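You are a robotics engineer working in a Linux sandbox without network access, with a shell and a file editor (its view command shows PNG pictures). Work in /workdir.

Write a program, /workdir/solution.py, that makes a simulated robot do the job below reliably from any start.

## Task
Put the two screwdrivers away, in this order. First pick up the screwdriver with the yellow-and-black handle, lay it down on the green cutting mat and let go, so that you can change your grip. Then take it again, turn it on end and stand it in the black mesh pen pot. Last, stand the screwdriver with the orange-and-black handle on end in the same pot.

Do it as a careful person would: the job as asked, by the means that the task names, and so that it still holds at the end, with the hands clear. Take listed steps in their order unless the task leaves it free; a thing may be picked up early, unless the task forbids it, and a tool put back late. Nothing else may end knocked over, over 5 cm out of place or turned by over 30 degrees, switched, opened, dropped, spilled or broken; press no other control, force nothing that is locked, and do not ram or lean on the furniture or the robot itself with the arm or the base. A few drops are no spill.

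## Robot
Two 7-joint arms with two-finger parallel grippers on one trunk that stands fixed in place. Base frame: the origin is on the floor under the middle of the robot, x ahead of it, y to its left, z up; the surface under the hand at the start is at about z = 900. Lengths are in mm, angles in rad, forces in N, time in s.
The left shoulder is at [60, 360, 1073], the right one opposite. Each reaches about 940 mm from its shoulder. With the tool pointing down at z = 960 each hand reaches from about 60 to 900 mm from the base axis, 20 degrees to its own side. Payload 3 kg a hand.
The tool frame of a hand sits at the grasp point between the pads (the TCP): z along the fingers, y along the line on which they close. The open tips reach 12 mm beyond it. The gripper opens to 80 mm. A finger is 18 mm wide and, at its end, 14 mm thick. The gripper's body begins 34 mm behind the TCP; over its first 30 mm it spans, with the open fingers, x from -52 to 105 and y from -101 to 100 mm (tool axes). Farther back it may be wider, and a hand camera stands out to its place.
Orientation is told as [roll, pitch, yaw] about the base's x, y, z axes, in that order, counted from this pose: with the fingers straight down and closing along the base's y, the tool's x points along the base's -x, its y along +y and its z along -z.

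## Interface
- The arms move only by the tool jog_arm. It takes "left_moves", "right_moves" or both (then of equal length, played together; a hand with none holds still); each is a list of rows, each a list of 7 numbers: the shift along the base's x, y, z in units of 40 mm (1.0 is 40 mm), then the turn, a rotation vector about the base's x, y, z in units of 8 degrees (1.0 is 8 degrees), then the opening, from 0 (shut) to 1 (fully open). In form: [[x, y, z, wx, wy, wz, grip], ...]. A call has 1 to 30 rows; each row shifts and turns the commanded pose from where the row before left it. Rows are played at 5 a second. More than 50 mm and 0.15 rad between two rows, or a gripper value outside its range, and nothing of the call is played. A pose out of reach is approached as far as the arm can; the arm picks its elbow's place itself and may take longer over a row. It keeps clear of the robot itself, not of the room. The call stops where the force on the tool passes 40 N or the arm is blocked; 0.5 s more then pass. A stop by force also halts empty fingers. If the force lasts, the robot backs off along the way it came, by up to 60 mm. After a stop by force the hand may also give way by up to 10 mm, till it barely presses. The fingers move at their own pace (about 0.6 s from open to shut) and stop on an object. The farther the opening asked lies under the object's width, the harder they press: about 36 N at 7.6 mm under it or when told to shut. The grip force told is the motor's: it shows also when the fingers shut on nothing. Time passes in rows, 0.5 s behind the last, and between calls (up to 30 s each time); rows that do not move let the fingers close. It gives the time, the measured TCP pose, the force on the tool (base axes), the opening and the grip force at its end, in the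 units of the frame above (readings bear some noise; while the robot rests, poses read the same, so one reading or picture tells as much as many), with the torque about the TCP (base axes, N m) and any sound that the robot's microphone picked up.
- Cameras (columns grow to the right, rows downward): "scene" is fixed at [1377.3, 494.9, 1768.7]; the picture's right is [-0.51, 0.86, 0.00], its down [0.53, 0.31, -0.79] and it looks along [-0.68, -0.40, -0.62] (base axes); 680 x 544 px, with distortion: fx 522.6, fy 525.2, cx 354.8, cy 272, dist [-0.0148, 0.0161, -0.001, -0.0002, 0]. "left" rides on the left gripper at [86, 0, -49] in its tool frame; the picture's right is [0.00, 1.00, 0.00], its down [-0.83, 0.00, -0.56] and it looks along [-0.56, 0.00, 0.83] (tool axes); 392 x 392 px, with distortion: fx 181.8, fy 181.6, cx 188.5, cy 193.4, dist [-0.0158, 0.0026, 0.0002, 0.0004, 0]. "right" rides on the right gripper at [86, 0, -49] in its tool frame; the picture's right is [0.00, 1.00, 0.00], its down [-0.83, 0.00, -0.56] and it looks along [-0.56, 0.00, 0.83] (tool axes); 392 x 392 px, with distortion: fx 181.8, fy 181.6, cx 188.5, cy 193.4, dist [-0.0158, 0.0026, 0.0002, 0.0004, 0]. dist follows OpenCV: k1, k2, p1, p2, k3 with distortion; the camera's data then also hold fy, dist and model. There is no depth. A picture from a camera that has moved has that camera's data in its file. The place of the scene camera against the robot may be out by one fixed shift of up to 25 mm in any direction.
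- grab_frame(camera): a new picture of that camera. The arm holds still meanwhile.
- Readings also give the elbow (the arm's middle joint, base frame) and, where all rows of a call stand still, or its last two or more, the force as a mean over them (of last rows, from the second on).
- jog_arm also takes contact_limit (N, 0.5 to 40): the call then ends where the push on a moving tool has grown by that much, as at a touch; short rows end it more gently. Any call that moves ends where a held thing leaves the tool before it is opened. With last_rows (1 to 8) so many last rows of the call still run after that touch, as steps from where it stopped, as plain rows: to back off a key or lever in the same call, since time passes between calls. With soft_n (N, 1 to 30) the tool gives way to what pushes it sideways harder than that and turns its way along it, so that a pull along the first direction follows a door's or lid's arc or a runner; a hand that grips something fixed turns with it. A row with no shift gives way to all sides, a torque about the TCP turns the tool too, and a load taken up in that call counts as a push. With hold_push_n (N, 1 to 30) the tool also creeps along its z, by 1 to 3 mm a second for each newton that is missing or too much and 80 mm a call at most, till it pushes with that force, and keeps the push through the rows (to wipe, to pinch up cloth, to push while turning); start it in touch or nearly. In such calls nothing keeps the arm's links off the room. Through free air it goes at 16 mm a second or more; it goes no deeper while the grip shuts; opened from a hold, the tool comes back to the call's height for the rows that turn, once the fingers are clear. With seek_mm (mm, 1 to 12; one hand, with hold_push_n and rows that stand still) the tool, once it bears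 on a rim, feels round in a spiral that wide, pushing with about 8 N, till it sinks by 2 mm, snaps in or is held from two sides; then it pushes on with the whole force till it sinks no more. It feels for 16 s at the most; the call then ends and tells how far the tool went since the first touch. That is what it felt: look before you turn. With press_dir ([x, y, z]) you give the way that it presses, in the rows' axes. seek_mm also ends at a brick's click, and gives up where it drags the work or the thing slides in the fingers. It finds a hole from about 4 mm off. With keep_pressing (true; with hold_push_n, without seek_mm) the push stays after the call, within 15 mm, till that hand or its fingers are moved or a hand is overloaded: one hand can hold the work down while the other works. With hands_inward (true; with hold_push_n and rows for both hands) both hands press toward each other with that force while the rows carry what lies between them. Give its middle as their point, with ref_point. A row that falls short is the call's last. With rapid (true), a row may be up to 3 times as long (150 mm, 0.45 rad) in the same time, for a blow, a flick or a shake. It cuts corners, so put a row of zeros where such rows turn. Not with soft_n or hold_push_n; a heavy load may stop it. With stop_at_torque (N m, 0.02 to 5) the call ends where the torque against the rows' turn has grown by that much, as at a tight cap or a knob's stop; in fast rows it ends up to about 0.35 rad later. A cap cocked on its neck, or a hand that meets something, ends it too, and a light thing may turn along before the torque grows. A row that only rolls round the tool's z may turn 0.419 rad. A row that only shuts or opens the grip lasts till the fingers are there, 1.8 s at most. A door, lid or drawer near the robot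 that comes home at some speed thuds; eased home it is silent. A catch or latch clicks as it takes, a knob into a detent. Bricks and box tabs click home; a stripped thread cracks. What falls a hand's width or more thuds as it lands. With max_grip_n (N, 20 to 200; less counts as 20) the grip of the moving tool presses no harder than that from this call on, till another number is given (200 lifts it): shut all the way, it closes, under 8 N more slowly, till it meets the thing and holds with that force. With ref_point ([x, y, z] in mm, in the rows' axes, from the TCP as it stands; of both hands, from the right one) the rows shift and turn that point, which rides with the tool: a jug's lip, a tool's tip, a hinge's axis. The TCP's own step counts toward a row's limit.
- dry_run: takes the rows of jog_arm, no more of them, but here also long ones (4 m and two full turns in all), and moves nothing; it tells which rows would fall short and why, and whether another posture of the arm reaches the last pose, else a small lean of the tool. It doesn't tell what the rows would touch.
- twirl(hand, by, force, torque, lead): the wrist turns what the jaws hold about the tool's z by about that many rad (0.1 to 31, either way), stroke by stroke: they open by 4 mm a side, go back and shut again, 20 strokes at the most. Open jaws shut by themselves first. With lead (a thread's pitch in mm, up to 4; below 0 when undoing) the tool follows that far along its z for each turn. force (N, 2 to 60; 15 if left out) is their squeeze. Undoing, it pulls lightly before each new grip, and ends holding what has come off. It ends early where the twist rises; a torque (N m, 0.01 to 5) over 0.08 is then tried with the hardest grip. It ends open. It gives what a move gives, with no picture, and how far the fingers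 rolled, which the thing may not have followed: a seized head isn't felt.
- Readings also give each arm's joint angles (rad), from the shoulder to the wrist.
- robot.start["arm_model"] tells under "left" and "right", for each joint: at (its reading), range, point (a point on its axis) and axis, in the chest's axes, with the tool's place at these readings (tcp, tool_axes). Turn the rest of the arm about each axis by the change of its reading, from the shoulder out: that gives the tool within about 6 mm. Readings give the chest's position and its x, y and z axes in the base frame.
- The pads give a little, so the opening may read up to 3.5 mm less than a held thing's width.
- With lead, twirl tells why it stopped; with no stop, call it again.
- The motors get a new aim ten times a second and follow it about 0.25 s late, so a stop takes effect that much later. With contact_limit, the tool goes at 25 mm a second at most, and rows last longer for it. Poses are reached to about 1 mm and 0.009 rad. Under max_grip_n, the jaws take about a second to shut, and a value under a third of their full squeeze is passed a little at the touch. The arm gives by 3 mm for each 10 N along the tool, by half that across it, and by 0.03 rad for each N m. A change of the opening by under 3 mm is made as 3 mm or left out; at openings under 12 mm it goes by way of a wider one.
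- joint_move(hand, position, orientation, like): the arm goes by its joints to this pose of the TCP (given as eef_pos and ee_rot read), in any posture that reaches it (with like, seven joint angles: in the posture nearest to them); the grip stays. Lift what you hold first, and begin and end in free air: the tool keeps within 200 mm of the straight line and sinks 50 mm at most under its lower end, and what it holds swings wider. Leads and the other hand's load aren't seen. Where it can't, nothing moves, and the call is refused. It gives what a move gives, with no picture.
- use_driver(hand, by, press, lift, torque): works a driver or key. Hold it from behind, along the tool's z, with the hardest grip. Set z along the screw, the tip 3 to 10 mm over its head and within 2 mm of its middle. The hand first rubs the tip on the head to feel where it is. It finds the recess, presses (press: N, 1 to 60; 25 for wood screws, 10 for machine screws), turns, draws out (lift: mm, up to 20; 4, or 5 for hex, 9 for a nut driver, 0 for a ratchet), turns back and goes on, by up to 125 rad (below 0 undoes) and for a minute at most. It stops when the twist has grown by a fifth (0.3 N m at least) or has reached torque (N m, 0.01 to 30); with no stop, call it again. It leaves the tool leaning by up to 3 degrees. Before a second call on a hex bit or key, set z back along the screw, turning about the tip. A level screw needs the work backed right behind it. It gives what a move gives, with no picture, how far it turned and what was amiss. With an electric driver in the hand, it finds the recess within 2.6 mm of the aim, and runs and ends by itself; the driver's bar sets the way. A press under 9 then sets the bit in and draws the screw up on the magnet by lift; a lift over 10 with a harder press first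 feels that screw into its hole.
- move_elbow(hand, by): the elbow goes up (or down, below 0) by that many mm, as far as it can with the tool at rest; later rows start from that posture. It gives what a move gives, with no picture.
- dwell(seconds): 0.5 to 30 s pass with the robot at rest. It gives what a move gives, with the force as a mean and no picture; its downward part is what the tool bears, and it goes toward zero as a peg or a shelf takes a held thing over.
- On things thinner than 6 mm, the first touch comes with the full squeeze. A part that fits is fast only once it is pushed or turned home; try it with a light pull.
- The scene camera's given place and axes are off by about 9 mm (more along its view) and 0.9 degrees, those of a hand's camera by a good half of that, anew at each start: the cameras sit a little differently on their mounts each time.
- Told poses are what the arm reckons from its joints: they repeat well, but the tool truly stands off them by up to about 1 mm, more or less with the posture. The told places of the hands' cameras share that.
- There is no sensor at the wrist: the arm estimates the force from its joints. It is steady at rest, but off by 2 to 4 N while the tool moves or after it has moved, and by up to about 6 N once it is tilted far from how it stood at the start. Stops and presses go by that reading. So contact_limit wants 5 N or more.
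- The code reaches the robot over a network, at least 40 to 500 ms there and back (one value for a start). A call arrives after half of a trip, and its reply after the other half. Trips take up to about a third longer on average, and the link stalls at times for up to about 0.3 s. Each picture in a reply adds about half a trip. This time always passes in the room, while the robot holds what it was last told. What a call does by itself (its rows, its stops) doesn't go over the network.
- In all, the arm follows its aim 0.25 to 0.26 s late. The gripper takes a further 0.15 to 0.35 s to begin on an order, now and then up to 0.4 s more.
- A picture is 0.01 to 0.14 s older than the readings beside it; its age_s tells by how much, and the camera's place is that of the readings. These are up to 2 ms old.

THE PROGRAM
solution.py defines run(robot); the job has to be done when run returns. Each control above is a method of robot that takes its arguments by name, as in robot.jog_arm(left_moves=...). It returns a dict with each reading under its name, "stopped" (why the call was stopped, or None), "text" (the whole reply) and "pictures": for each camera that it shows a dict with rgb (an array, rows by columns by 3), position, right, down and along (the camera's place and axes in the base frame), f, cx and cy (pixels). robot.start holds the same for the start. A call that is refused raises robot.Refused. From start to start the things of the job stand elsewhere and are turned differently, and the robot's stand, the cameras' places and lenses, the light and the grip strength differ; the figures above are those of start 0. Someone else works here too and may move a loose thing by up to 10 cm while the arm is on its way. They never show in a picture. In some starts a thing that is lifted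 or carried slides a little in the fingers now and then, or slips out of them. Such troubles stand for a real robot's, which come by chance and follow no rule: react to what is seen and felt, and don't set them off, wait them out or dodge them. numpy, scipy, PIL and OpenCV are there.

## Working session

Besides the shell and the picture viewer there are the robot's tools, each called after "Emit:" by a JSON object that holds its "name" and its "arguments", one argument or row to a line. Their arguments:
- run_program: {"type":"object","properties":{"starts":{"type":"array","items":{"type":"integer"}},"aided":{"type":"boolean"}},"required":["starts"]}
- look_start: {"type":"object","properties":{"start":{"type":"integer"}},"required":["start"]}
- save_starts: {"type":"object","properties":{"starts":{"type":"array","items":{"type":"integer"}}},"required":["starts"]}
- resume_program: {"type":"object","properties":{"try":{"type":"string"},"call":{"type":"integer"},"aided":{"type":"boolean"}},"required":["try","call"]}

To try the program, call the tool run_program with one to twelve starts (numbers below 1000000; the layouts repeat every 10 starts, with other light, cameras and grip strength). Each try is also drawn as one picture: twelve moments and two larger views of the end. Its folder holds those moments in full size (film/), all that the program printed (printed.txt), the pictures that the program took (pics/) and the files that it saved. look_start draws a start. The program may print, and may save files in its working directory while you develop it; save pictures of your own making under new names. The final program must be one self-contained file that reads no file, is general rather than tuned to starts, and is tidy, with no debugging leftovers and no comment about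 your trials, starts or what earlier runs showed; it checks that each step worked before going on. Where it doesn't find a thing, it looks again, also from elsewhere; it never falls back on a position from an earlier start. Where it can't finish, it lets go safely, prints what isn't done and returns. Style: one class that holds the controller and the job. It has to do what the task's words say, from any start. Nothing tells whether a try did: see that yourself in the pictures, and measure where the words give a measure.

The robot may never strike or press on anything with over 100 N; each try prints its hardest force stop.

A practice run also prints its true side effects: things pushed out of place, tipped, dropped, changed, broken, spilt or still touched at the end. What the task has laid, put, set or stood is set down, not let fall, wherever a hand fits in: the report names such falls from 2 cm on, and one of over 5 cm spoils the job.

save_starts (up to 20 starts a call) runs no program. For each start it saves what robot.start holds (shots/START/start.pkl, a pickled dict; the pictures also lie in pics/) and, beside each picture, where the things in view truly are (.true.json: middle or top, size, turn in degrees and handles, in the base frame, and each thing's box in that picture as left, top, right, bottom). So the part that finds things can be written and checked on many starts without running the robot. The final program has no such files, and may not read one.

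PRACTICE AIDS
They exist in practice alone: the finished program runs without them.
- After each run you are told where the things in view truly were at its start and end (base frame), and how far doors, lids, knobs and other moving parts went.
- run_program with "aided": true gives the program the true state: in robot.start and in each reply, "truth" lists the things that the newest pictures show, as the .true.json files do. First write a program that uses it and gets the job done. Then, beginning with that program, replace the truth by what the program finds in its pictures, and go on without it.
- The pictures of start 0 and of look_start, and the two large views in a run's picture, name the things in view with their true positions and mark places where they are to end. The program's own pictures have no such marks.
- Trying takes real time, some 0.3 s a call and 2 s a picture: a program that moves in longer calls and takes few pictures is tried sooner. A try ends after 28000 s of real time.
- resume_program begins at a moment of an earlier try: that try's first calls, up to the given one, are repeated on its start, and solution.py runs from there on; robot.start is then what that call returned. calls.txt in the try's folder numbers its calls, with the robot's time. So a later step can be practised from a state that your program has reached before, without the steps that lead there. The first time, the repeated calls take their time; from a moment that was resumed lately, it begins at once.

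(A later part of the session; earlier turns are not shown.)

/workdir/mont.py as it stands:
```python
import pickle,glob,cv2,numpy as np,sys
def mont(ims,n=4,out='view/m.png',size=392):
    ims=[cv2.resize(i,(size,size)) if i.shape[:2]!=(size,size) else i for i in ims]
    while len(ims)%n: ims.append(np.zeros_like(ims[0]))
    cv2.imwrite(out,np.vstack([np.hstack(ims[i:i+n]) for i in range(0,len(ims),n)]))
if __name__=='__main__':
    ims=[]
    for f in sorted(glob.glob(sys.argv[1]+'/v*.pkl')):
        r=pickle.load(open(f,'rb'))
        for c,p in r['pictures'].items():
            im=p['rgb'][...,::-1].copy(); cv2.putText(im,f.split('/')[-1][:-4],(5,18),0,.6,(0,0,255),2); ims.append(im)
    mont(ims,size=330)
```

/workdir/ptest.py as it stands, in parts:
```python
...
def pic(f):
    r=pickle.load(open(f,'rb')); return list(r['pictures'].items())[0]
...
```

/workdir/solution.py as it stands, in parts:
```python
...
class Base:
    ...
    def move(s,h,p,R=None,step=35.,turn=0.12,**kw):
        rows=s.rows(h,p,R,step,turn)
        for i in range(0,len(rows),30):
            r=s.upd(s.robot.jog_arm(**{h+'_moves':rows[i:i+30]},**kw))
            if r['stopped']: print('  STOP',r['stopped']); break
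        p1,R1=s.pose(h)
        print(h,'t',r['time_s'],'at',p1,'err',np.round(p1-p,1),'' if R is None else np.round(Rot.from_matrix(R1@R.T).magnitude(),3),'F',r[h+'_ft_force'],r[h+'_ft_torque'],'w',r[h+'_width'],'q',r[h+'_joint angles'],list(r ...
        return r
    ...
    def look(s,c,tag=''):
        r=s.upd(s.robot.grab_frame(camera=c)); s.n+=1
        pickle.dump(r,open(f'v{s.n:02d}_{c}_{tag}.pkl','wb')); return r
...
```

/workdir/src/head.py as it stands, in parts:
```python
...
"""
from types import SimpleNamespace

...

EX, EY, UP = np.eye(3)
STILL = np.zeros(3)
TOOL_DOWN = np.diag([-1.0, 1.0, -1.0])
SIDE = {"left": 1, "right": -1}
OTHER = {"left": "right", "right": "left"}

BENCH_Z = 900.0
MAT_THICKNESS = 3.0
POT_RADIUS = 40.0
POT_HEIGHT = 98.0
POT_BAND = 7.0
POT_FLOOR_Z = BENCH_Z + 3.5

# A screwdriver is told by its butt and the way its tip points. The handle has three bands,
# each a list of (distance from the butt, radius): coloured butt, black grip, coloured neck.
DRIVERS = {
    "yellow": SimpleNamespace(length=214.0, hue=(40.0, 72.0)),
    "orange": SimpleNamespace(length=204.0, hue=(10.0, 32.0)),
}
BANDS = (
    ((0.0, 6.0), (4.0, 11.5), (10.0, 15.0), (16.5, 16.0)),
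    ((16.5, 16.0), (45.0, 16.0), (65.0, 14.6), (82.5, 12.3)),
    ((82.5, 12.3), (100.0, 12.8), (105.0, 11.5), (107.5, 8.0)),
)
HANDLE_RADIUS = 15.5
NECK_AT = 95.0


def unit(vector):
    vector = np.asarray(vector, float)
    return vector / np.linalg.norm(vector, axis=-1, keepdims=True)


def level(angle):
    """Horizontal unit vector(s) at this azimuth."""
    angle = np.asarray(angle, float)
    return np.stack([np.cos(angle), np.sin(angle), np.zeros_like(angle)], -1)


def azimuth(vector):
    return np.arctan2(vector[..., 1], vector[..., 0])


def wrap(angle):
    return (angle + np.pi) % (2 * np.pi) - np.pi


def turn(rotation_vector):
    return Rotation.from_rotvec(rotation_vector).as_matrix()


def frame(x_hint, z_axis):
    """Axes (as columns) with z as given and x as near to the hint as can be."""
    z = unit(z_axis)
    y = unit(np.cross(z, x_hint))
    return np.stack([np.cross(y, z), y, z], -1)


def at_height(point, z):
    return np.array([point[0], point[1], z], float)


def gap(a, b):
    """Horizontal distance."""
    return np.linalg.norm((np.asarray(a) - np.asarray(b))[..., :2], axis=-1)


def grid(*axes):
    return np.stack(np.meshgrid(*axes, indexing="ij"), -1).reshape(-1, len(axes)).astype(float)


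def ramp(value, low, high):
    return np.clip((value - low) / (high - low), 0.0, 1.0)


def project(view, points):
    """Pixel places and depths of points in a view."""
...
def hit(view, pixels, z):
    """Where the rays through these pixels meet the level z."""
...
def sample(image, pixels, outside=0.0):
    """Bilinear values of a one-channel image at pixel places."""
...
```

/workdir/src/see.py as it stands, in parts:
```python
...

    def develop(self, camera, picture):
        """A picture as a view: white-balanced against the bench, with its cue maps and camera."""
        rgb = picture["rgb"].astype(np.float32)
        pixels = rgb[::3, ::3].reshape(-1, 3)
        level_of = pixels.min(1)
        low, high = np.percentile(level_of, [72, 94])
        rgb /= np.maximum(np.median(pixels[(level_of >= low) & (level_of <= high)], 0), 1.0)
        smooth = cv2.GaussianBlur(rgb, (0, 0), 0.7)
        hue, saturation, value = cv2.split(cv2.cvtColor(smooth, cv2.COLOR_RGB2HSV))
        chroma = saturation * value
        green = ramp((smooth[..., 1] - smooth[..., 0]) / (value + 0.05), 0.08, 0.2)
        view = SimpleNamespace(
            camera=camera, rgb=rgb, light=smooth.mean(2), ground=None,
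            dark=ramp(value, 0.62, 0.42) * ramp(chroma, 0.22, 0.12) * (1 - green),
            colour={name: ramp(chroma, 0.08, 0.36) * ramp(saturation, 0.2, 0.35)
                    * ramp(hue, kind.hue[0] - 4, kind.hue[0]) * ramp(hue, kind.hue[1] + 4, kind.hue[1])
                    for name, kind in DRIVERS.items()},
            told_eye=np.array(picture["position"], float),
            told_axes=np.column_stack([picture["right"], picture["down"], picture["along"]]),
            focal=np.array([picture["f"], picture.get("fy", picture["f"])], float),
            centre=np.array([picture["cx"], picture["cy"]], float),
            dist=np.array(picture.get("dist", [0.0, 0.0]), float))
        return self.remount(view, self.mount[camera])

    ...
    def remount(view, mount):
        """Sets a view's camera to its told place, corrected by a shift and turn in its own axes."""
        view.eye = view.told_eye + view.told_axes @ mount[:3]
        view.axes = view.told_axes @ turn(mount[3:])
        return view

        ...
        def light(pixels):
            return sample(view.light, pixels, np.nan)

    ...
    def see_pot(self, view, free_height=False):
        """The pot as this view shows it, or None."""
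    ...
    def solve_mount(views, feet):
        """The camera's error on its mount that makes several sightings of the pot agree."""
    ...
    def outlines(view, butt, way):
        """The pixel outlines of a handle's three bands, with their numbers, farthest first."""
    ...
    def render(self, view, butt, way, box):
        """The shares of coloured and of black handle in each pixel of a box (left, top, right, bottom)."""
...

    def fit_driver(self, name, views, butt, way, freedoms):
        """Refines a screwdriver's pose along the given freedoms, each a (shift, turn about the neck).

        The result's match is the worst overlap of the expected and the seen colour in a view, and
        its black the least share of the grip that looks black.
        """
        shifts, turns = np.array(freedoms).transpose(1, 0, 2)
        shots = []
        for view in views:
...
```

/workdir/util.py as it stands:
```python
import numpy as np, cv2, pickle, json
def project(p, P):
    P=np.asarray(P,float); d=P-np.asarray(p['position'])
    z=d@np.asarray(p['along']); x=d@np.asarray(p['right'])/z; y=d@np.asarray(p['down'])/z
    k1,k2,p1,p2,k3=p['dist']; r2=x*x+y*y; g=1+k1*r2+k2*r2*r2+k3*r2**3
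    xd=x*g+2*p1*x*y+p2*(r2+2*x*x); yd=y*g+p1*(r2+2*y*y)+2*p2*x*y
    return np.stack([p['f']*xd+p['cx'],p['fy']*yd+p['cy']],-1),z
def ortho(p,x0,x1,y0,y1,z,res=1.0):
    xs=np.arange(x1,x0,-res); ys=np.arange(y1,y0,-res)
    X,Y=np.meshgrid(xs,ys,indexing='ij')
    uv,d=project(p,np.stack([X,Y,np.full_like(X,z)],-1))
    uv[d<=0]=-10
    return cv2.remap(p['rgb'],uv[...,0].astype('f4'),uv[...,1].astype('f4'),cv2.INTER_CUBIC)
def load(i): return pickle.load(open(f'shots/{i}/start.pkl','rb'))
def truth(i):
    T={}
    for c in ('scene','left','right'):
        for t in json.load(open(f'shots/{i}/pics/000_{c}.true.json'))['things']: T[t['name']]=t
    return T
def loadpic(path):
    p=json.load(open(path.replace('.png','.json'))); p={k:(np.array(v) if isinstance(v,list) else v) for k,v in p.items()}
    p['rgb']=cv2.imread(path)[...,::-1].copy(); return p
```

View /workdir/view/m.png

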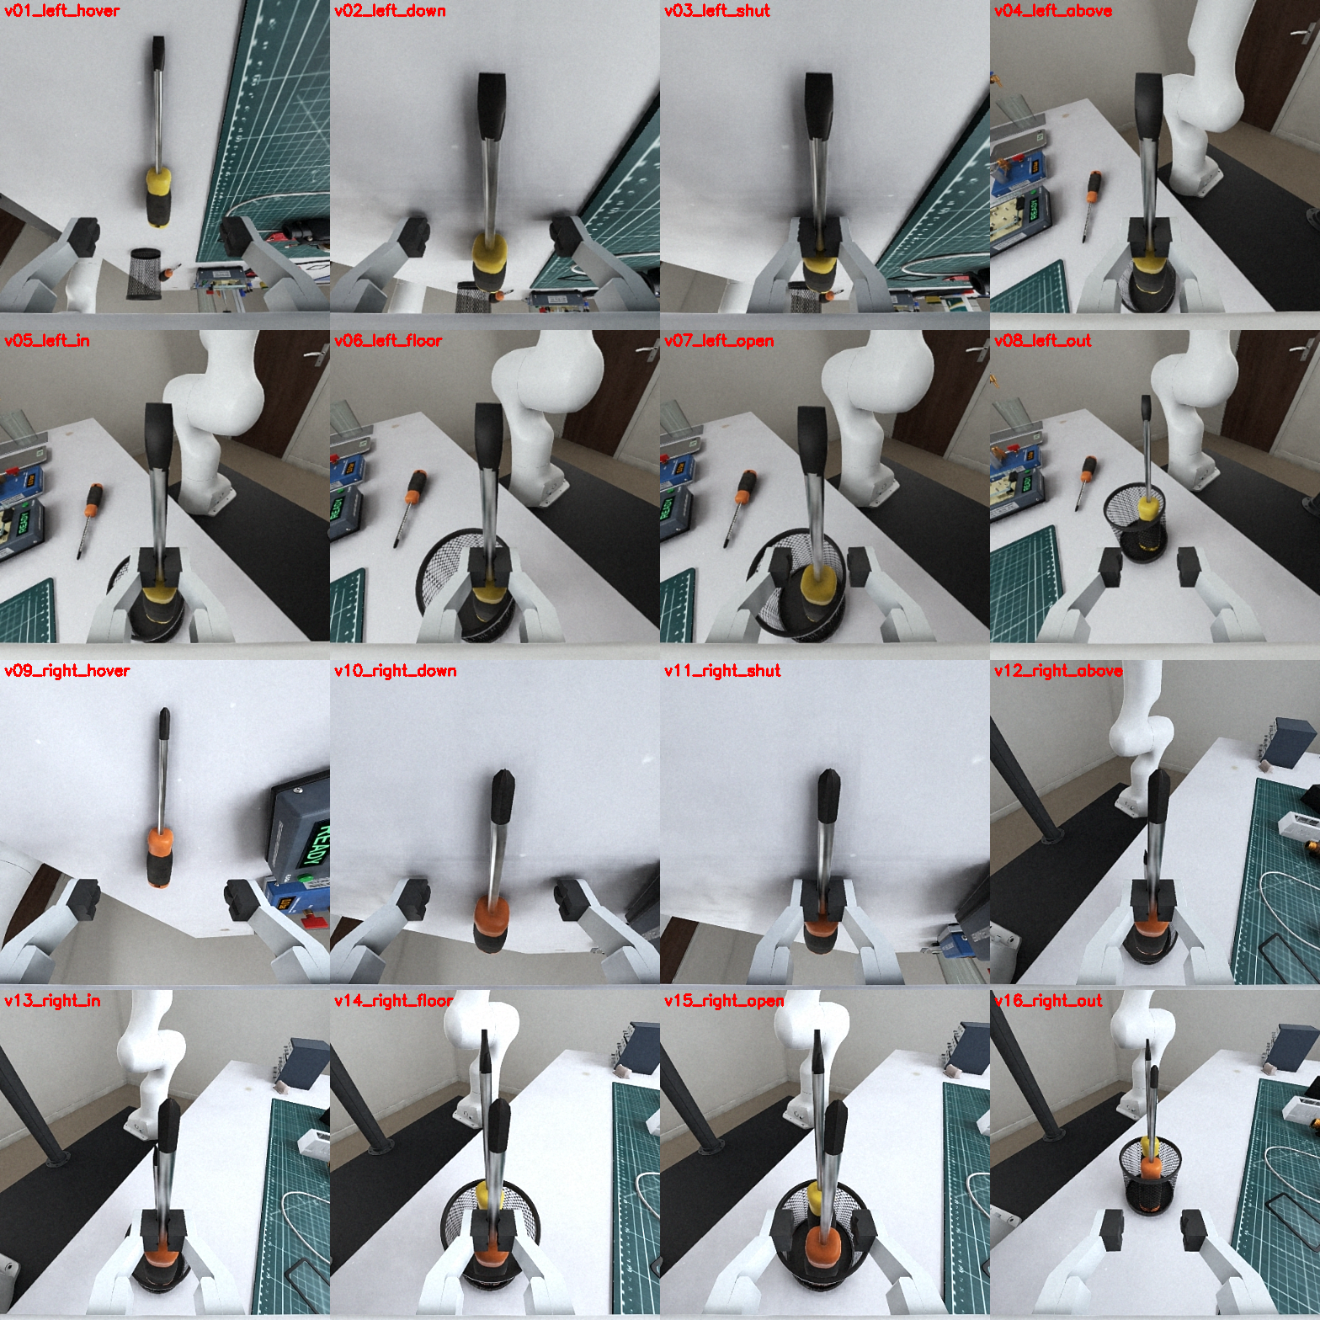

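```bash
cd /workdir; cat > dbg3.py <<'E'
from ptest import *
from mont import mont
p=P(); p.mount={c:np.zeros(6) for c in ('left','right','scene')}
def masks(view):
    hue, saturation, value = cv2.split(cv2.cvtColor(cv2.GaussianBlur(view.rgb, (0, 0), 1.0), cv2.COLOR_RGB2HSV))
    green = np.uint8((hue > 130) & (hue < 200) & (saturation > 0.17) & (value > 0.15))
    green = cv2.morphologyEx(green, cv2.MORPH_CLOSE, np.ones((3, 3)))
    green = cv2.morphologyEx(green, cv2.MORPH_OPEN, np.ones((3, 3)))
    pale = np.uint8((saturation < 0.17) & (value > 0.55))
    return green,pale
ims=[]
for st in (1,3,6):
    for q in [pic(f) for f in sorted(glob.glob(f'runs/005_start{st}/v*_left_mat.pkl'))+sorted(glob.glob(f'runs/005_start{st}/v*_left_survey.pkl'))]+[('left',load(st)['pictures']['left'])]:
        v=p.develop(*q); g,b=masks(v)
        im=np.uint8(np.clip(v.rgb[...,::-1]*200,0,255)); im[g>0]=im[g>0]//2+np.uint8([0,120,0]); im[b>0]=im[b>0]//2+np.uint8([120,60,0])
        ims.append(im)
mont(ims,3,size=440)
E
python3 dbg3.py; grep -n -B1 -A3 'err \[ *-\?[0-9][0-9]' runs/005_start1/printed.txt | cut -c1-200 | head -30
python3 - <<'E'
from util import *
for i in range(10):
    T=truth(i); pot=np.array(T['pen pot']['centre'])[:2]; s=f'{i} pot {pot} mat {T["cutting mat"]["centre"][:2]}'
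    for n in ('flat screwdriver','cross screwdriver'):
        t=T[n]; d=np.array([np.cos(np.radians(t['yaw'])),np.sin(np.radians(t['yaw']))]); b=np.array(t['centre'][:2])-d*t['size'][0]/2
        e=pot-b; s+=f" | {t['centre'][:2]} yaw {t['yaw']} pot along {e@d:.0f} lat {e@[-d[1],d[0]]:.0f}"
    print(s)
E
```

```text
7-left t 18.2 at [ 557.3  293.5 1115.7] err [ 0.4  1.5 -0.6] 0.004 F [-4.9, -3.5, 1.1] [0.36, -0.34, 0.09] w 80.1 q [0.22, 0.229, -0.126, 1.621, 0.077, 1.885, 0.087] []
8:left t 20.5 at [ 689.6  417.7 1102.7] err [-12.3 -10.3   0.4] 0.005 F [-3.4, -3.2, 0.5] [0.3, -0.21, 0.1] w 80.1 q [-0.033, 0.976, -0.136, 0.443, 0.04, 2.314, -0.127] []
9-left t 23.7 at [ 515.1  299.7 1241.1] err [ 1.1 -0.3  0.6] 0.007 F [-5.2, -2.3, 0.4] [0.19, -0.36, 0.21] w 80.1 q [0.162, 0.108, -0.07, 1.461, 0.073, 2.159, 0.11] []
10-right t 26.5 at [ 376.1  136.1 1110.2] err [-0.3  0.7 -1.1] 0.008 F [0.9, -2.4, 3.3] [0.38, -0.27, -0.18] w 80.1 q [0.763, 0.59, 0.456, 1.147, -0.335, 2.053, -0.145] []
11:right t 28.3 at [ 389.8  118.4 1111.5] err [-19.1  25.4   0.2] 0.78 F [-0.9, -3.2, 0.3] [0.18, -0.1, -0.17] w 80.1 q [0.663, 0.552, 0.389, 1.192, -0.051, 2.007, 0.272] []
12:right t 29.1 at [ 389.7  118.6 1111.5] err [13.3 68.   0.2] 2.091 F [-0.8, -3.3, 0.1] [0.2, -0.08, -0.2] w 80.1 q [0.665, 0.552, 0.391, 1.192, -0.051, 2.007, 0.271] []
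13:right t 30.1 at [ 389.7  118.6 1111.5] err [-27.1 218.8   1.5] 2.175 F [-0.8, -3.2, 0.2] [0.2, -0.08, -0.19] w 80.1 q [0.665, 0.552, 0.391, 1.192, -0.051, 2.007, 0.271] []
14:right t 31.0 at [ 389.7  118.6 1111.5] err [-106.2  230.6   -4.8] 0.782 F [-0.8, -3.3, 0.2] [0.2, -0.08, -0.2] w 80.1 q [0.665, 0.552, 0.391, 1.192, -0.051, 2.007, 0.271] []
15:right t 32.0 at [ 389.9  117.5 1111.3] err [-123.6  417.3 -131.1] 0.782 F [-0.8, -2.6, 0.5] [0.21, 0.0, -0.17] w 80.1 q [0.661, 0.548, 0.389, 1.197, -0.051, 2.005, 0.269] []
0 pot [ 391. -111.] mat [848.0, 198.0] | [475.0, 257.0] yaw -100.0 pot along 484 lat -19 | [431.0, -395.0] yaw -82.0 pot along -185 lat -0
1 pot [365.  93.] mat [898.0, 148.0] | [513.0, 292.0] yaw 87.0 pot along -99 lat 137 | [452.0, -112.0] yaw 100.0 pot along 319 lat 50
2 pot [448.  80.] mat [848.0, 298.0] | [400.0, 239.0] yaw 3.0 pot along 147 lat -161 | [286.0, -266.0] yaw 98.0 pot along 422 lat -209
3 pot [472.  27.] mat [848.0, 248.0] | [379.0, 337.0] yaw -113.0 pot along 356 lat 207 | [454.0, -306.0] yaw -121.0 pot along -193 lat -156
4 pot [ 355. -115.] mat [798.0, 198.0] | [433.0, 226.0] yaw 83.0 pot along -241 lat 36 | [403.0, -346.0] yaw 65.0 pot along 291 lat 141
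5 pot [ 475. -101.] mat [848.0, 198.0] | [333.0, 316.0] yaw -65.0 pot along 545 lat -48 | [355.0, -312.0] yaw 109.0 pot along 262 lat -182
6 pot [438. -86.] mat [948.0, 198.0] | [531.0, 289.0] yaw -80.0 pot along 460 lat -157 | [432.0, -343.0] yaw -35.0 pot along -40 lat 214
7 pot [424. -36.] mat [848.0, 248.0] | [314.0, 171.0] yaw 58.0 pot along -10 lat -203 | [423.0, -399.0] yaw -168.0 pot along 26 lat -355
8 pot [371. -73.] mat [848.0, 148.0] | [302.0, 202.0] yaw 96.0 pot along -174 lat -40 | [403.0, -234.0] yaw 0.0 pot along 70 lat 161
9 pot [468. -93.] mat [848.0, 198.0] | [437.0, 129.0] yaw -77.0 pot along 330 lat -20 | [419.0, -328.0] yaw 168.0 pot along 103 lat -240
```

View /workdir/view/m.png

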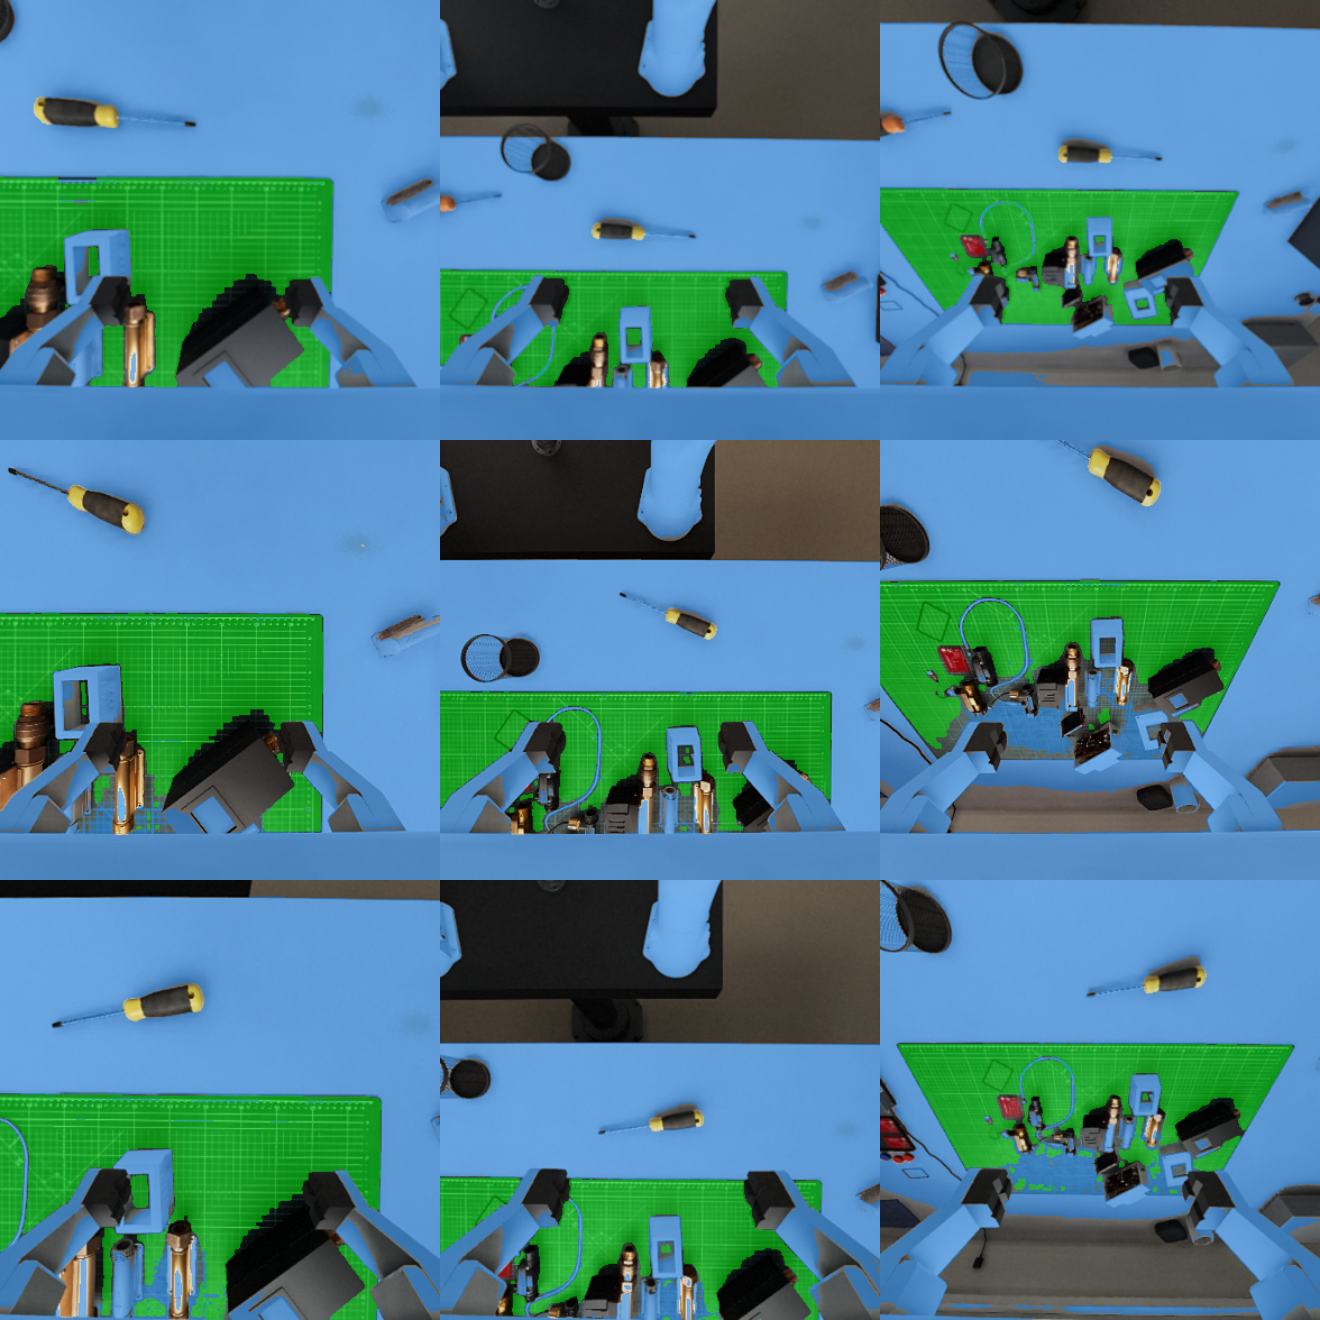

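```bash
cd /workdir; cat > dbg4.py <<'E'
from ptest import *
acc={'yellow':[],'orange':[]}
for st in (1,2,3,5,6,7):
    p=P(); p.mount={c:np.zeros(6) for c in ('left','right','scene')}; T=truth(st)
    for h,n,tn in (('left','yellow','flat screwdriver'),('right','orange','cross screwdriver')):
        vs=[p.develop(*pic(f)) for f in sorted(glob.glob(f'runs/005_start{st}/v*_{h}_*.pkl')) if 'pot' in f or 'obs' in f]
        m,foot,res=p.solve_mount(vs,[p.see_pot(v,True).foot for v in vs]); p.mount[h]=m
        if (st,h)==(1,'right'): continue
        v=p.develop(*pic(glob.glob(f'runs/005_start{st}/v*_{h}_top.pkl')[0]))
        t=T[tn]; d=level(np.radians(t['yaw'])); b=np.array(t['centre'])-d*t['size'][0]/2; b[2]=915.5
        S,Y=np.meshgrid(np.arange(-15,230,.25),np.arange(-25,25,.25))
        px=project(v,b+S[...,None]*d+Y[...,None]*np.cross(UP,d)+UP*6)[0]
        im=np.dstack([sample(np.ascontiguousarray(v.rgb[...,k]),px) for k in (2,1,0)]); acc[n].append(im)
        c=sample(v.colour[n],px)[60:140].mean(0)>.4; e=np.flatnonzero(np.diff(c)); print(st,n,S[0,e])
out=np.vstack([np.mean(acc[n],0) for n in acc]+[acc[n][1] for n in acc]); out=np.uint8(np.clip(out*210,0,255))
for s in range(0,230,10): cv2.line(out,((s+15)*4,0),((s+15)*4,12 if s%50 else 800),(0,0,255),1)
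cv2.imwrite('view/m.png',out)
E
python3 dbg4.py
```

```text
1 yellow [ -2.75  12.    76.75 102.  ]
2 yellow [ -0.5   15.    78.5  104.75]
2 orange [  0.25  15.75  76.25 102.25]
3 yellow [  0.75  15.5   79.5  105.25]
3 orange [ -1.5   14.25  75.   101.75]
5 yellow [ -1.5  14.   78.  104. ]
5 orange [ -1.75  14.    74.75 101.25]
6 yellow [ -2.5   12.25  77.5  102.5 ]
6 orange [ -2.    13.75  75.   101.5 ]
7 yellow [ -0.5   15.5   80.25 105.25]
7 orange [ -1.25  14.75  76.5  101.75]
```

View /workdir/view/m.png

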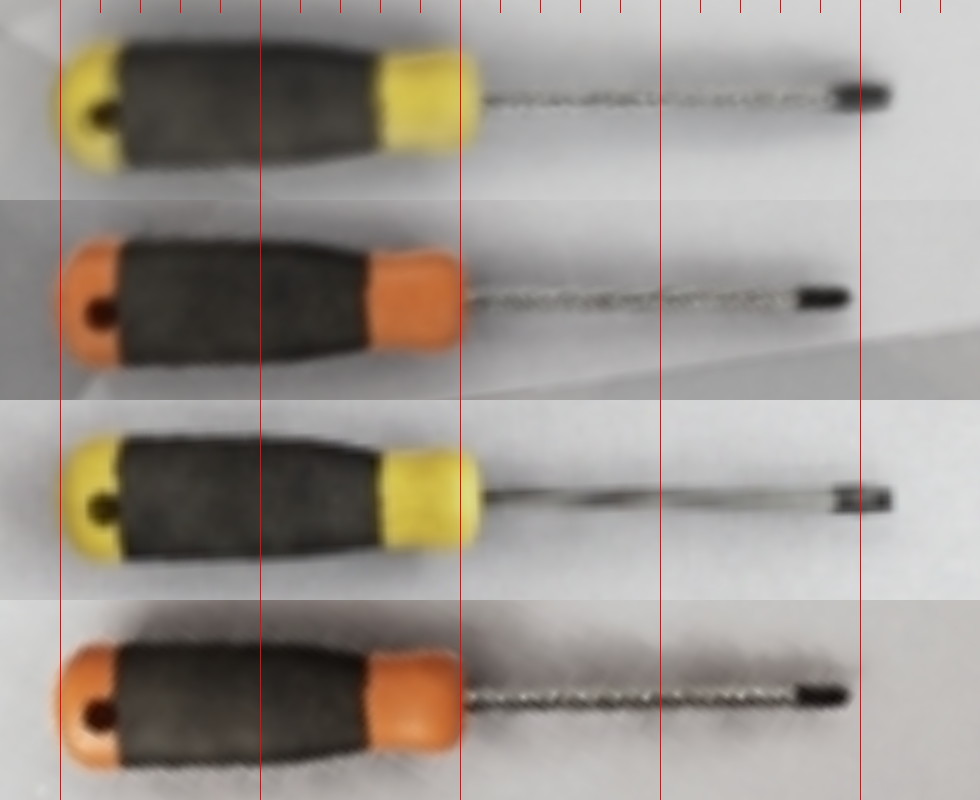

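```bash
cd /workdir; cp src/head.py src/head_old.py; cp src/see.py src/see_old.py
python3 - <<'E'
s=open('src/head.py').read()
a=s.index('EX, EY, UP = np.eye(3)'); b=s.index('def unit(')
s=s[:a]+'''EX, EY, UP = np.eye(3)
STILL = np.zeros(3)

SIDE = {"left": 1, "right": -1}
OTHER = {"left": "right", "right": "left"}
SHOULDER = {"left": (60.0, 360.0, 1073.0), "right": (60.0, -360.0, 1073.0)}
TOOL_DOWN = np.diag([-1.0, 1.0, -1.0])
WRIST_RANGE = np.radians(160.0)
CAMERA_AT = np.array([86.0, 0.0, -49.0])
CAMERA_ALONG = np.array([-0.56, 0.0, 0.83])
HAND_OUTLINE = np.array([(x, side * y, -34.0) for side in (1, -1) for x, y in (
    (-52, 15), (-52, 60), (-40, 100), (0, 100), (40, 100), (70, 60), (105, 45), (105, 15))])

BENCH_Z = 900.0
CLUTTER_Z = 1030.0
MAT_THICKNESS = 3.0
PLAN_CORNER = np.array([100.0, -760.0])
PLAN_CELL = 4.0
PLAN_SHAPE = (220, 380)

POT_RADIUS = 40.0
POT_HEIGHT = 98.0
POT_BAND = 7.0
POT_FLOOR_Z = BENCH_Z + 2.0
POT_RIM_Z = BENCH_Z + POT_HEIGHT

# A screwdriver is told by its butt and the way its tip points. The handle has three bands,
# each a list of (distance from the butt, radius): coloured butt, black grip, coloured neck.
HUES = {"yellow": (40.0, 72.0), "orange": (10.0, 32.0)}
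BANDS = (
    ((0.0, 6.0), (4.0, 11.5), (10.0, 15.0), (18.0, 16.0)),
    ((18.0, 16.0), (45.0, 16.0), (65.0, 14.6), (81.0, 12.3)),
    ((81.0, 12.3), (99.0, 12.8), (104.0, 11.5), (106.5, 8.0)),
)
LENGTH = 214.0
HANDLE_RADIUS = 15.5
NECK_AT = 94.0
HANDLE_GRIP = 58.0
SHAFT_GRIP = 145.0
SHAFT_LEAN = np.radians(12.0)
LYING_FREEDOMS = ((EX, STILL), (EY, STILL), (STILL, UP))


'''+s[b:]
s=s.rstrip()+'''


def plan_points(z):
    """The middles of the cells of the bench's plan, at a height."""
    cells = np.moveaxis(np.indices(PLAN_SHAPE), 0, -1)
    return np.dstack([PLAN_CORNER + PLAN_CELL * cells, np.full(PLAN_SHAPE, z)])


def on_plan(plan, points):
    """The values of a plan under these points; 0 beyond it."""
    return sample(np.float32(plan), ((points[..., :2] - PLAN_CORNER) / PLAN_CELL)[..., ::-1])


def inset(mask):
    """How far each cell lies within a mask, in cells; negative outside."""
    inner, outer = (cv2.distanceTransform(np.uint8(part), cv2.DIST_L2, 5) for part in (mask > 0, mask == 0))
    return np.clip(inner - outer, -200.0, 200.0)


def apart(pose, other):
    """How much two poses differ, in mm, with 0.01 rad counted as 1 mm."""
    return max(np.linalg.norm(pose[0] - other[0]), 100 * Rotation.from_matrix(pose[1] @ other[1].T).magnitude())


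def raised(pose, z):
    return at_height(pose[0], z), pose[1]


class ScrewdriverJob:
    """Controls the two arms and does the job. A pose is a position and the tool's axes (columns)."""

    def __init__(self, robot):
        self.robot = robot
        self.readings = dict(robot.start)
        self.opening = dict.fromkeys(SIDE, 1.0)
        self.mount = {camera: np.zeros(6) for camera in (*SIDE, "scene")}
        self.overviews = []
        self.plan = None
        self.pot = None
        self.lying = dict.fromkeys(HUES)
        self.held = dict.fromkeys(SIDE)
        self.standing = {}
        self.laid_on_mat = False

'''
open('src/head.py','w').write(s)

s=open('src/see.py').read()
s=s.replace('''    def develop(self, camera, picture):''','''    def look(self, camera, overview=False):
        """A new view. An overview, taken from above with the hand open, is kept for the plan."""
        view = self.develop(camera, self.robot.grab_frame(camera=camera)["pictures"][camera])
        if overview:
            self.overviews.append(view)
        return view

    def develop(self, camera, picture):''')
s=s.replace('''light=smooth.mean(2), ground=None,''','''light=smooth.mean(2), unmasked=unmasked,''')
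s=s.replace('''        view = SimpleNamespace(
            camera=camera''','''        rows, columns = np.indices(value.shape)
        fingers = (rows > 335) | (rows > 232) & (np.abs(columns - picture["cx"]) > 55)
        unmasked = np.float32(~fingers if camera in SIDE else np.ones_like(fingers))
        view = SimpleNamespace(
            camera=camera''')
s=s.replace('''                    * ramp(hue, kind.hue[0] - 4, kind.hue[0]) * ramp(hue, kind.hue[1] + 4, kind.hue[1])
                    for name, kind in DRIVERS.items()},''','''                    * ramp(hue, first - 4, first) * ramp(hue, last + 4, last)
                    for name, (first, last) in HUES.items()},''')
a=s.index('    def fit_driver(')
s=s[:a]+'''    def fit_driver(self, name, view, butt, way, freedoms):
        """Refines a screwdriver's pose along the given freedoms, each a (shift, turn about the neck).

        The result's match is the overlap of the expected and the seen colour, its black the share
        of the grip that looks black, and its rim the share of its surroundings that does.
        """
        shifts, turns = np.array(freedoms).transpose(1, 0, 2)
        corners = np.concatenate([outline for _, outline in self.outlines(view, butt, way)])
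        margin = 5 + 0.12 * np.ptp(corners, axis=0).max()
        box = np.int32(np.clip(np.r_[corners.min(0) - margin, corners.max(0) + margin], 0, view.light.shape[::-1] * 2))
        if min(box[2:] - box[:2]) < 6:
            return SimpleNamespace(butt=butt, way=way, match=0.0, black=0.0, rim=1.0)
        colour, dark = (cue[box[1]:box[3], box[0]:box[2]] for cue in (view.colour[name], view.dark))

        def pose(x):
            turned = turn(x @ turns / 60.0) @ way
            return butt + NECK_AT * (way - turned) + x @ shifts, turned

        def misses(x):
            paint, black = self.render(view, *pose(x), box)
            return np.concatenate([0.05 * x, (paint - colour).ravel(), 0.5 * (black * (1 - dark)).ravel()])

        x = np.zeros(len(freedoms))
        now = misses(x)
        for _ in range(20):
            slopes = np.column_stack([misses(x + nudge) - misses(x - nudge) for nudge in np.eye(len(x)) * 0.5])
            step = -np.linalg.solve(slopes.T @ slopes, slopes.T @ now)
            trials = [(misses(x + step * gain), x + step * gain) for gain in (0.5, 1.0, 2.5)]
            better, moved = min(trials, key=lambda trial: trial[0] @ trial[0])
            if better @ better > now @ now * 0.9995:
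                break
            now, x = better, moved
        butt, way = pose(x)
        paint, black = self.render(view, butt, way, box)
        near = cv2.dilate(paint + black, np.ones((7, 7))) > 0.1
        around = near & (paint + black < 0.1)
        return SimpleNamespace(
            butt=butt, way=way,
            match=np.minimum(paint, colour).sum() / (np.maximum(paint, colour)[near].sum() + 5),
            black=(black * dark).sum() / (black.sum() + 1), rim=dark[around].sum() / (around.sum() + 1))

    @staticmethod
    def driver_match(name, view, butts, ways):
        """A quick score for many trial poses: colour on butt and neck, black between them."""
        def along(image, *places):
            points = butts[:, None] + np.array(places)[:, None] * ways[:, None]
            toward = view.eye - points
            outward = unit(toward - np.sum(toward * ways[:, None], -1, keepdims=True) * ways[:, None])
            return sample(image, project(view, points + 9.0 * outward)[0]).mean(1)

        colour = cv2.GaussianBlur(view.colour[name], (0, 0), 1.0)
        return (along(colour, 87, 94, 101) + 0.7 * along(colour, 3, 7)
                + along(view.dark, 26, 38, 50, 62, 72) - 0.5 * along(colour, 120, 130))

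    def see_lying(self, name, view):
        """A screwdriver that lies with its whole handle in this view, or None."""
        count, _, stats, centres = cv2.connectedComponentsWithStats(np.uint8(view.colour[name] > 0.5))
        ways = level(np.radians(np.arange(0, 360, 5)))
        trials = []
        for blob in range(1, count):
            neck = hit(view, centres[blob], BENCH_Z + HANDLE_RADIUS + 5)
            area = stats[blob, cv2.CC_STAT_AREA] * (project(view, neck)[1] / view.focal[0]) ** 2
            if 150 < area < 2500 and 150 < neck[0] < 900 and abs(neck[1]) < 720:
                butts = self.at_rest(neck) - NECK_AT * ways
                scores = self.driver_match(name, view, butts, ways)
                trials.append((scores.max(), butts[scores.argmax()], ways[scores.argmax()]))
        trials.sort(key=lambda trial: -trial[0])
        fits = [self.fit_driver(name, view, butt, way, LYING_FREEDOMS) for score, butt, way in trials[:4] if score > 1.2]
        fits = [fit for fit in fits if fit.match > 0.45 and fit.black > 0.6 and fit.rim < 0.5 and sample(
            view.unmasked, project(view, fit.butt + np.array([[-5.0], [50.0], [115.0]]) * fit.way)[0]).min() > 0.5]
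        return max(fits, key=lambda fit: fit.match + fit.black - fit.rim, default=None)

    def see_held(self, hand, view, may_swing=True):
        """The held screwdriver as the other hand sees it; it may have slid or swung between the pads."""
        held = self.held[hand]
        position, axes = self.pose(hand)
        butt, way = position + axes @ held.butt, axes @ held.way
        along = (position - butt) @ way
        slides, swings = grid(np.arange(-42, 43, 3), np.radians(np.arange(-36, 37, 3)) if may_swing else [0]).T
        ways = Rotation.from_rotvec(swings[:, None] * axes[:, 1]).apply(way)
        butts = butt + along * way - (along + slides[:, None]) * ways
        best = self.driver_match(held.name, view, butts, ways).argmax()
        freedoms = [(ways[best], STILL), (np.cross(ways[best], axes[:, 1]), STILL)] + [(STILL, axes[:, 1])] * may_swing
        return self.fit_driver(held.name, view, butts[best], ways[best], freedoms)

    def see_standing(self, name, views):
        """Where a screwdriver's neck shows in the pot's mouth, from the pot's axis; None unless it does in all views."""
        offsets = grid(np.arange(-36, 37, 2), np.arange(-36, 37, 2), np.arange(-14, 15, 2))
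        offsets = offsets[gap(offsets, STILL) < 36]
        points = at_height(self.pot, POT_FLOOR_Z + NECK_AT) + offsets
        shown = np.min([sample(view.colour[name], project(view, points)[0]) for view in views], axis=0) > 0.4
        return offsets[shown].mean(0) * [1, 1, 0] if shown.sum() > 60 else None
'''
open('src/see.py','w').write(s)
E
cat > src/plan.py <<'E'

    # ------------------------------------------------------------------ the plan of the bench

    def draw_plan(self):
        """Works out from the overviews where the mat is, what is bare and where there is room above."""
        cells = plan_points(BENCH_Z)
        green, pale = np.zeros((2, *PLAN_SHAPE), bool)
        nearest = np.full(PLAN_SHAPE, np.inf)
        for view in self.overviews:
            hue, saturation, value = cv2.split(cv2.cvtColor(cv2.GaussianBlur(view.rgb, (0, 0), 1.0), cv2.COLOR_RGB2HSV))
            view.green = np.float32((hue > 130) & (hue < 200) & (saturation > 0.17) & (value > 0.15))
            for operation in (cv2.MORPH_CLOSE, cv2.MORPH_OPEN):
                view.green = cv2.morphologyEx(view.green, operation, np.ones((3, 3)))
            view.pale = np.float32((saturation < 0.17) & (value > 0.5))
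            pixels, depth = project(view, cells)
            distance = np.linalg.norm(cells - view.eye, axis=-1)
            better = (depth > 50) & (sample(view.unmasked, pixels) > 0.99) & (distance < nearest)
            nearest[better] = distance[better]
            green[better] = sample(view.green, pixels[better]) > 0.5
            pale[better] = sample(view.pale, pixels[better]) > 0.5
        mat = np.zeros(PLAN_SHAPE, np.uint8)
        _, labels, stats, _ = cv2.connectedComponentsWithStats(np.uint8(green))
        patches = np.uint8(green & (stats[labels, cv2.CC_STAT_AREA] > 300))
        if patches.any():
            cv2.fillConvexPoly(mat, cv2.convexHull(cv2.findNonZero(patches)), 1)
        within_mat = inset(mat) > 3
        bare = cv2.morphologyEx(np.uint8(green | pale & ~within_mat), cv2.MORPH_CLOSE, np.ones((3, 3)))
        bench = inset(bare) > 6
        edge = PLAN_CORNER[0] + PLAN_CELL * (np.median(bench.argmax(0)[bench.any(0)]) - 6)
        self.plan = SimpleNamespace(mat=mat, bare_mat=PLAN_CELL * inset(green & (mat > 0)),
                                    bare=PLAN_CELL * inset(bare * (cells[..., 0] > edge + 30)))
        for view in self.overviews:
            floor = hit(view, np.moveaxis(np.indices(view.light.shape)[::-1], 0, -1), BENCH_Z)
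            clear = np.uint8((view.green + view.pale * (1 - on_plan(within_mat, floor)) > 0.5) | (floor[..., 0] < edge + 10))
            for driver in filter(None, self.lying.values()):
                for pixel, depth in zip(*project(view, driver.butt + np.arange(0, LENGTH, 10)[:, None] * driver.way)):
                    if depth > 80:
                        cv2.circle(clear, tuple(map(int, pixel)), int(28 * view.focal[0] / depth), 1, -1)
            view.room = inset(cv2.morphologyEx(clear, cv2.MORPH_CLOSE, np.ones((5, 5))) * view.unmasked)

    def room(self, points):
        """How far points in the air are from things: from the pot, and by the best sight of bare ground past them."""
        room = np.where(points[..., 2] > CLUTTER_Z, 200.0, -50.0)
        for view in self.overviews:
            pixels, depth = project(view, points)
            seen = sample(view.room, pixels, -50.0) * depth / view.focal[0]
            room = np.where(depth > 50, np.maximum(room, seen), room)
        top = POT_FLOOR_Z + LENGTH + 10 if self.standing else POT_RIM_Z + 10
        return np.where(points[..., 2] < top, np.minimum(room, gap(points, self.pot) - POT_RADIUS), room)

    def at_rest(self, point):
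        """This place at the height of the axis of a screwdriver that lies there."""
        on_mat = on_plan(self.plan.mat, point) > 0.5
        return at_height(point, BENCH_Z + MAT_THICKNESS * on_mat + HANDLE_RADIUS)
E
cat > src/move.py <<'E'

    # ------------------------------------------------------------------ moving

    def pose(self, hand):
        return (np.array(self.readings[f"{hand}_eef_pos"], float),
                Rotation.from_euler("xyz", self.readings[f"{hand}_ee_rot"]).as_matrix() @ TOOL_DOWN)

    @staticmethod
    def easy_yaw(hand, position):
        """The tool's yaw at which the wrist is in the middle of its range."""
        return azimuth(position - SHOULDER[hand]) - SIDE[hand] * np.pi / 4

    def attitude(self, hand, pose):
        """A pose's tilt (a rotation vector) with its yaw, counted within the wrist's range, added as z."""
        turned = pose[1] @ TOOL_DOWN
        _, _, z, w = Rotation.from_matrix(turned).as_quat()
        middle = self.easy_yaw(hand, pose[0])
        yaw = middle + wrap(2 * np.arctan2(z, w) - middle)
        return at_height(Rotation.from_matrix(turn(-yaw * UP) @ turned).as_rotvec(), yaw)

    def wrist_room(self, hand, pose):
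        """How far the wrist is from the end of its range at a pose."""
        return WRIST_RANGE - abs(self.attitude(hand, pose)[2] - self.easy_yaw(hand, pose[0]))

    def path(self, hand, start, goal, stride=40.0, swing=0.13):
        """Poses along a straight way, turning in the sense that the wrist can."""
        first, last = self.attitude(hand, start), self.attitude(hand, goal)
        angle = gap(first, last) + abs(last[2] - first[2])
        count = int(max(np.linalg.norm(goal[0] - start[0]) / stride, angle / swing)) + 1
        return [(position, turn(attitude * UP) @ turn(attitude * [1, 1, 0]) @ TOOL_DOWN) for position, attitude
                in zip(np.linspace(start[0], goal[0], count + 1), np.linspace(first, last, count + 1))][1:]

    def rows(self, hand, poses):
        return {f"{hand}_moves": [
            [*map(float, (end[0] - start[0]) / 40.0),
             *map(float, Rotation.from_matrix(end[1] @ start[1].T).as_rotvec() / np.radians(8.0)), self.opening[hand]]
            for start, end in zip([self.pose(hand)] + poses, poses)]}

    def reachable(self, hand, *goals):
        poses = [self.pose(hand)]
        for goal in goals:
            poses += self.path(hand, poses[-1], goal, stride=250.0, swing=0.8)
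        return "every row is in reach" in self.robot.dry_run(**self.rows(hand, poses[1:31]))["text"]

    def jog(self, hand, poses, **options):
        """Plays poses as rows and returns why the robot stopped early, if it did."""
        self.readings.update(self.robot.jog_arm(**self.rows(hand, poses), **options))
        held = self.held[hand]
        if held and self.readings[f"{hand}_width"] < 2.5:
            self.forget_held(hand)
            raise RuntimeError(f"the {held.name} screwdriver slipped out of the fingers")
        return self.readings["stopped"]

    def go(self, hand, goal, stride=40.0, slack=2.0, touch=None):
        """Moves the tool straight to a pose. With touch (N), returns whether it met something first."""
        options = {"contact_limit": touch} if touch else {}
        for _ in range(5):
            if apart(self.pose(hand), goal) < slack:
                return False
            stopped = self.jog(hand, self.path(hand, self.pose(hand), goal, stride)[:30], **options)
            if stopped and touch:
                return True
            if stopped:
                raise RuntimeError(f"the {hand} arm was {stopped}")
        if apart(self.pose(hand), goal) > slack + 3:
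            raise RuntimeError(f"the {hand} arm cannot reach {np.round(goal[0])}")
        return False

    def lower(self, hand, goal, enough, touch=6.0):
        """Feels its way down to a pose, till a touch below the height enough or two touches at one height."""
        height = np.inf
        while self.go(hand, goal, stride=4.5, slack=1.5, touch=touch):
            last, height = height, self.pose(hand)[0][2]
            if height < enough or height > last - 1.5:
                break
        return self.pose(hand)[0][2] < enough

    def travel(self, hand, goal, slack=2.0):
        """Goes to a pose over the top of all that stands on the bench."""
        height = POT_FLOOR_Z + LENGTH + 60 if self.standing else CLUTTER_Z + 30
        for pose in (self.pose(hand), goal):
            self.go(hand, raised(pose, max(pose[0][2], height)), slack=max(slack, 10.0))
        self.go(hand, goal, slack=slack)

    def park(self, hand):
        self.travel(hand, (np.array([380.0, SIDE[hand] * 500.0, 1250.0]), TOOL_DOWN), slack=20.0)

    def set_opening(self, hand, opening):
        self.opening[hand] = opening
        self.jog(hand, [self.pose(hand)])
        return self.readings[f"{hand}_width"]

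    @staticmethod
    def looking_down(eye, top_azimuth):
        """The tool's pose that points its camera straight down from eye."""
        axes = frame(level(top_azimuth), -UP) @ frame(EX, CAMERA_ALONG).T
        return eye - axes @ CAMERA_AT, axes

    def watching_pot(self, hand):
        """The pose from which a hand sees the pot and what the other hand holds over it."""
        toward = level(-SIDE[hand] * np.radians(105.0))
        return self.pot - 200 * toward + 210 * UP, frame(UP, toward - 0.21 * UP)

    @staticmethod
    def gripping(driver, along, lean=0.0, facing=1):
        """The pose for gripping a lying screwdriver; facing 1 has the hand's camera on the side of the tip."""
        ahead = facing * driver.way
        return driver.butt + along * driver.way + 1.5 * UP, frame(ahead, -UP * np.cos(lean) - ahead * np.sin(lean))

    @staticmethod
    def placing(held, butt, way, back):
        """The pose that puts the held screwdriver there, with the wrist on the side back."""
        axes = frame(back, way) @ frame(-UP, held.way).T
        return butt - axes @ held.butt, axes

    def forget_held(self, hand):
        """Takes it that the held screwdriver now lies below where it was."""
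        held, self.held[hand] = self.held[hand], None
        position, axes = self.pose(hand)
        self.lying[held.name] = SimpleNamespace(
            butt=self.at_rest(position + axes @ held.butt), way=level(azimuth(axes @ held.way)))
E
cat > src/job.py <<'E'

    # ------------------------------------------------------------------ finding things

    def sweep(self):
        """Yields new views of the bench: from above with each free hand, from the room, then from more places."""
        places = [(True, 300.0), None, (False, 300.0), (True, 80.0), (False, 40.0), (True, 560.0), (False, 560.0)]
        for place in places:
            if place is None:
                yield self.look("scene")
                continue
            for hand in SIDE:
                if not self.held[hand]:
                    near, y = place[0], SIDE[hand] * place[1]
                    self.park(OTHER[hand])
                    self.travel(hand, self.looking_down(np.array([470.0, y, 1330.0]), np.pi) if near
                                else (np.array([640.0, y, 1220.0]), TOOL_DOWN), slack=40.0)
                    yield self.look(hand, overview=True)

    def find_pot(self, views):
        for view in views:
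            pot = self.see_pot(view)
            if pot and pot.match > 0.45:
                self.pot = pot.foot
                return
        raise RuntimeError("the pot was not found")

    def calibrate(self, hand):
        """Finds how a hand's camera sits on its mount, by looking at the pot from three sides."""
        self.park(OTHER[hand])
        for _ in range(3):
            views, feet = [], []
            for top in (125.0, -115.0, None):
                self.travel(hand, self.looking_down(self.pot + 300 * UP, SIDE[hand] * np.radians(top)) if top
                            else self.watching_pot(hand), slack=30.0)
                views.append(self.look(hand, overview=True))
                pot = self.see_pot(views[-1], free_height=True)
                if not pot:
                    self.find_pot(self.sweep())
                    break
                feet.append(pot.foot)
                self.pot = at_height(pot.foot, BENCH_Z)
            else:
                mount, foot, miss = self.solve_mount(views, feet)
                if miss < 2.5:
                    self.mount[hand], self.pot = mount, foot
                    for view in self.overviews:
                        self.remount(view, self.mount[view.camera])
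                    return
        raise RuntimeError(f"the {hand} camera's sightings of the pot do not agree")

    def survey(self):
        """Looks the bench over, finds the pot and the screwdrivers and calibrates both hands' cameras."""
        sweep = self.sweep()
        views = [next(sweep), next(sweep)]
        self.find_pot(chain(views, sweep))
        for hand in ("right", "left"):
            self.calibrate(hand)
        self.draw_plan()
        for name in HUES:
            fits = filter(None, (self.see_lying(name, view) for view in self.overviews))
            self.lying[name] = max(fits, key=lambda fit: fit.match + fit.black - fit.rim, default=None)

    def overlook(self, name, guess):
        """Looks down on the place where a screwdriver should lie. Returns the hand over it, or None if it isn't seen."""
        for _ in range(3):
            middle = guess.butt + LENGTH / 2 * guess.way
            hand = "left" if middle[1] > 0 else "right"
            poses = [raised(self.gripping(guess, LENGTH / 2, facing=facing), BENCH_Z + 220) for facing in (1, -1)]
            self.park(OTHER[hand])
            self.travel(hand, poses[0] if self.wrist_room(hand, poses[0]) > 0 else poses[1], slack=25.0)
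            seen = self.see_lying(name, self.look(hand, overview=True))
            self.lying[name] = seen
            self.draw_plan()
            if not seen:
                return None
            if gap(seen.butt, guess.butt) < 40 and seen.way @ guess.way > 0.9:
                return hand
            guess = seen
        return None

    def find(self, name):
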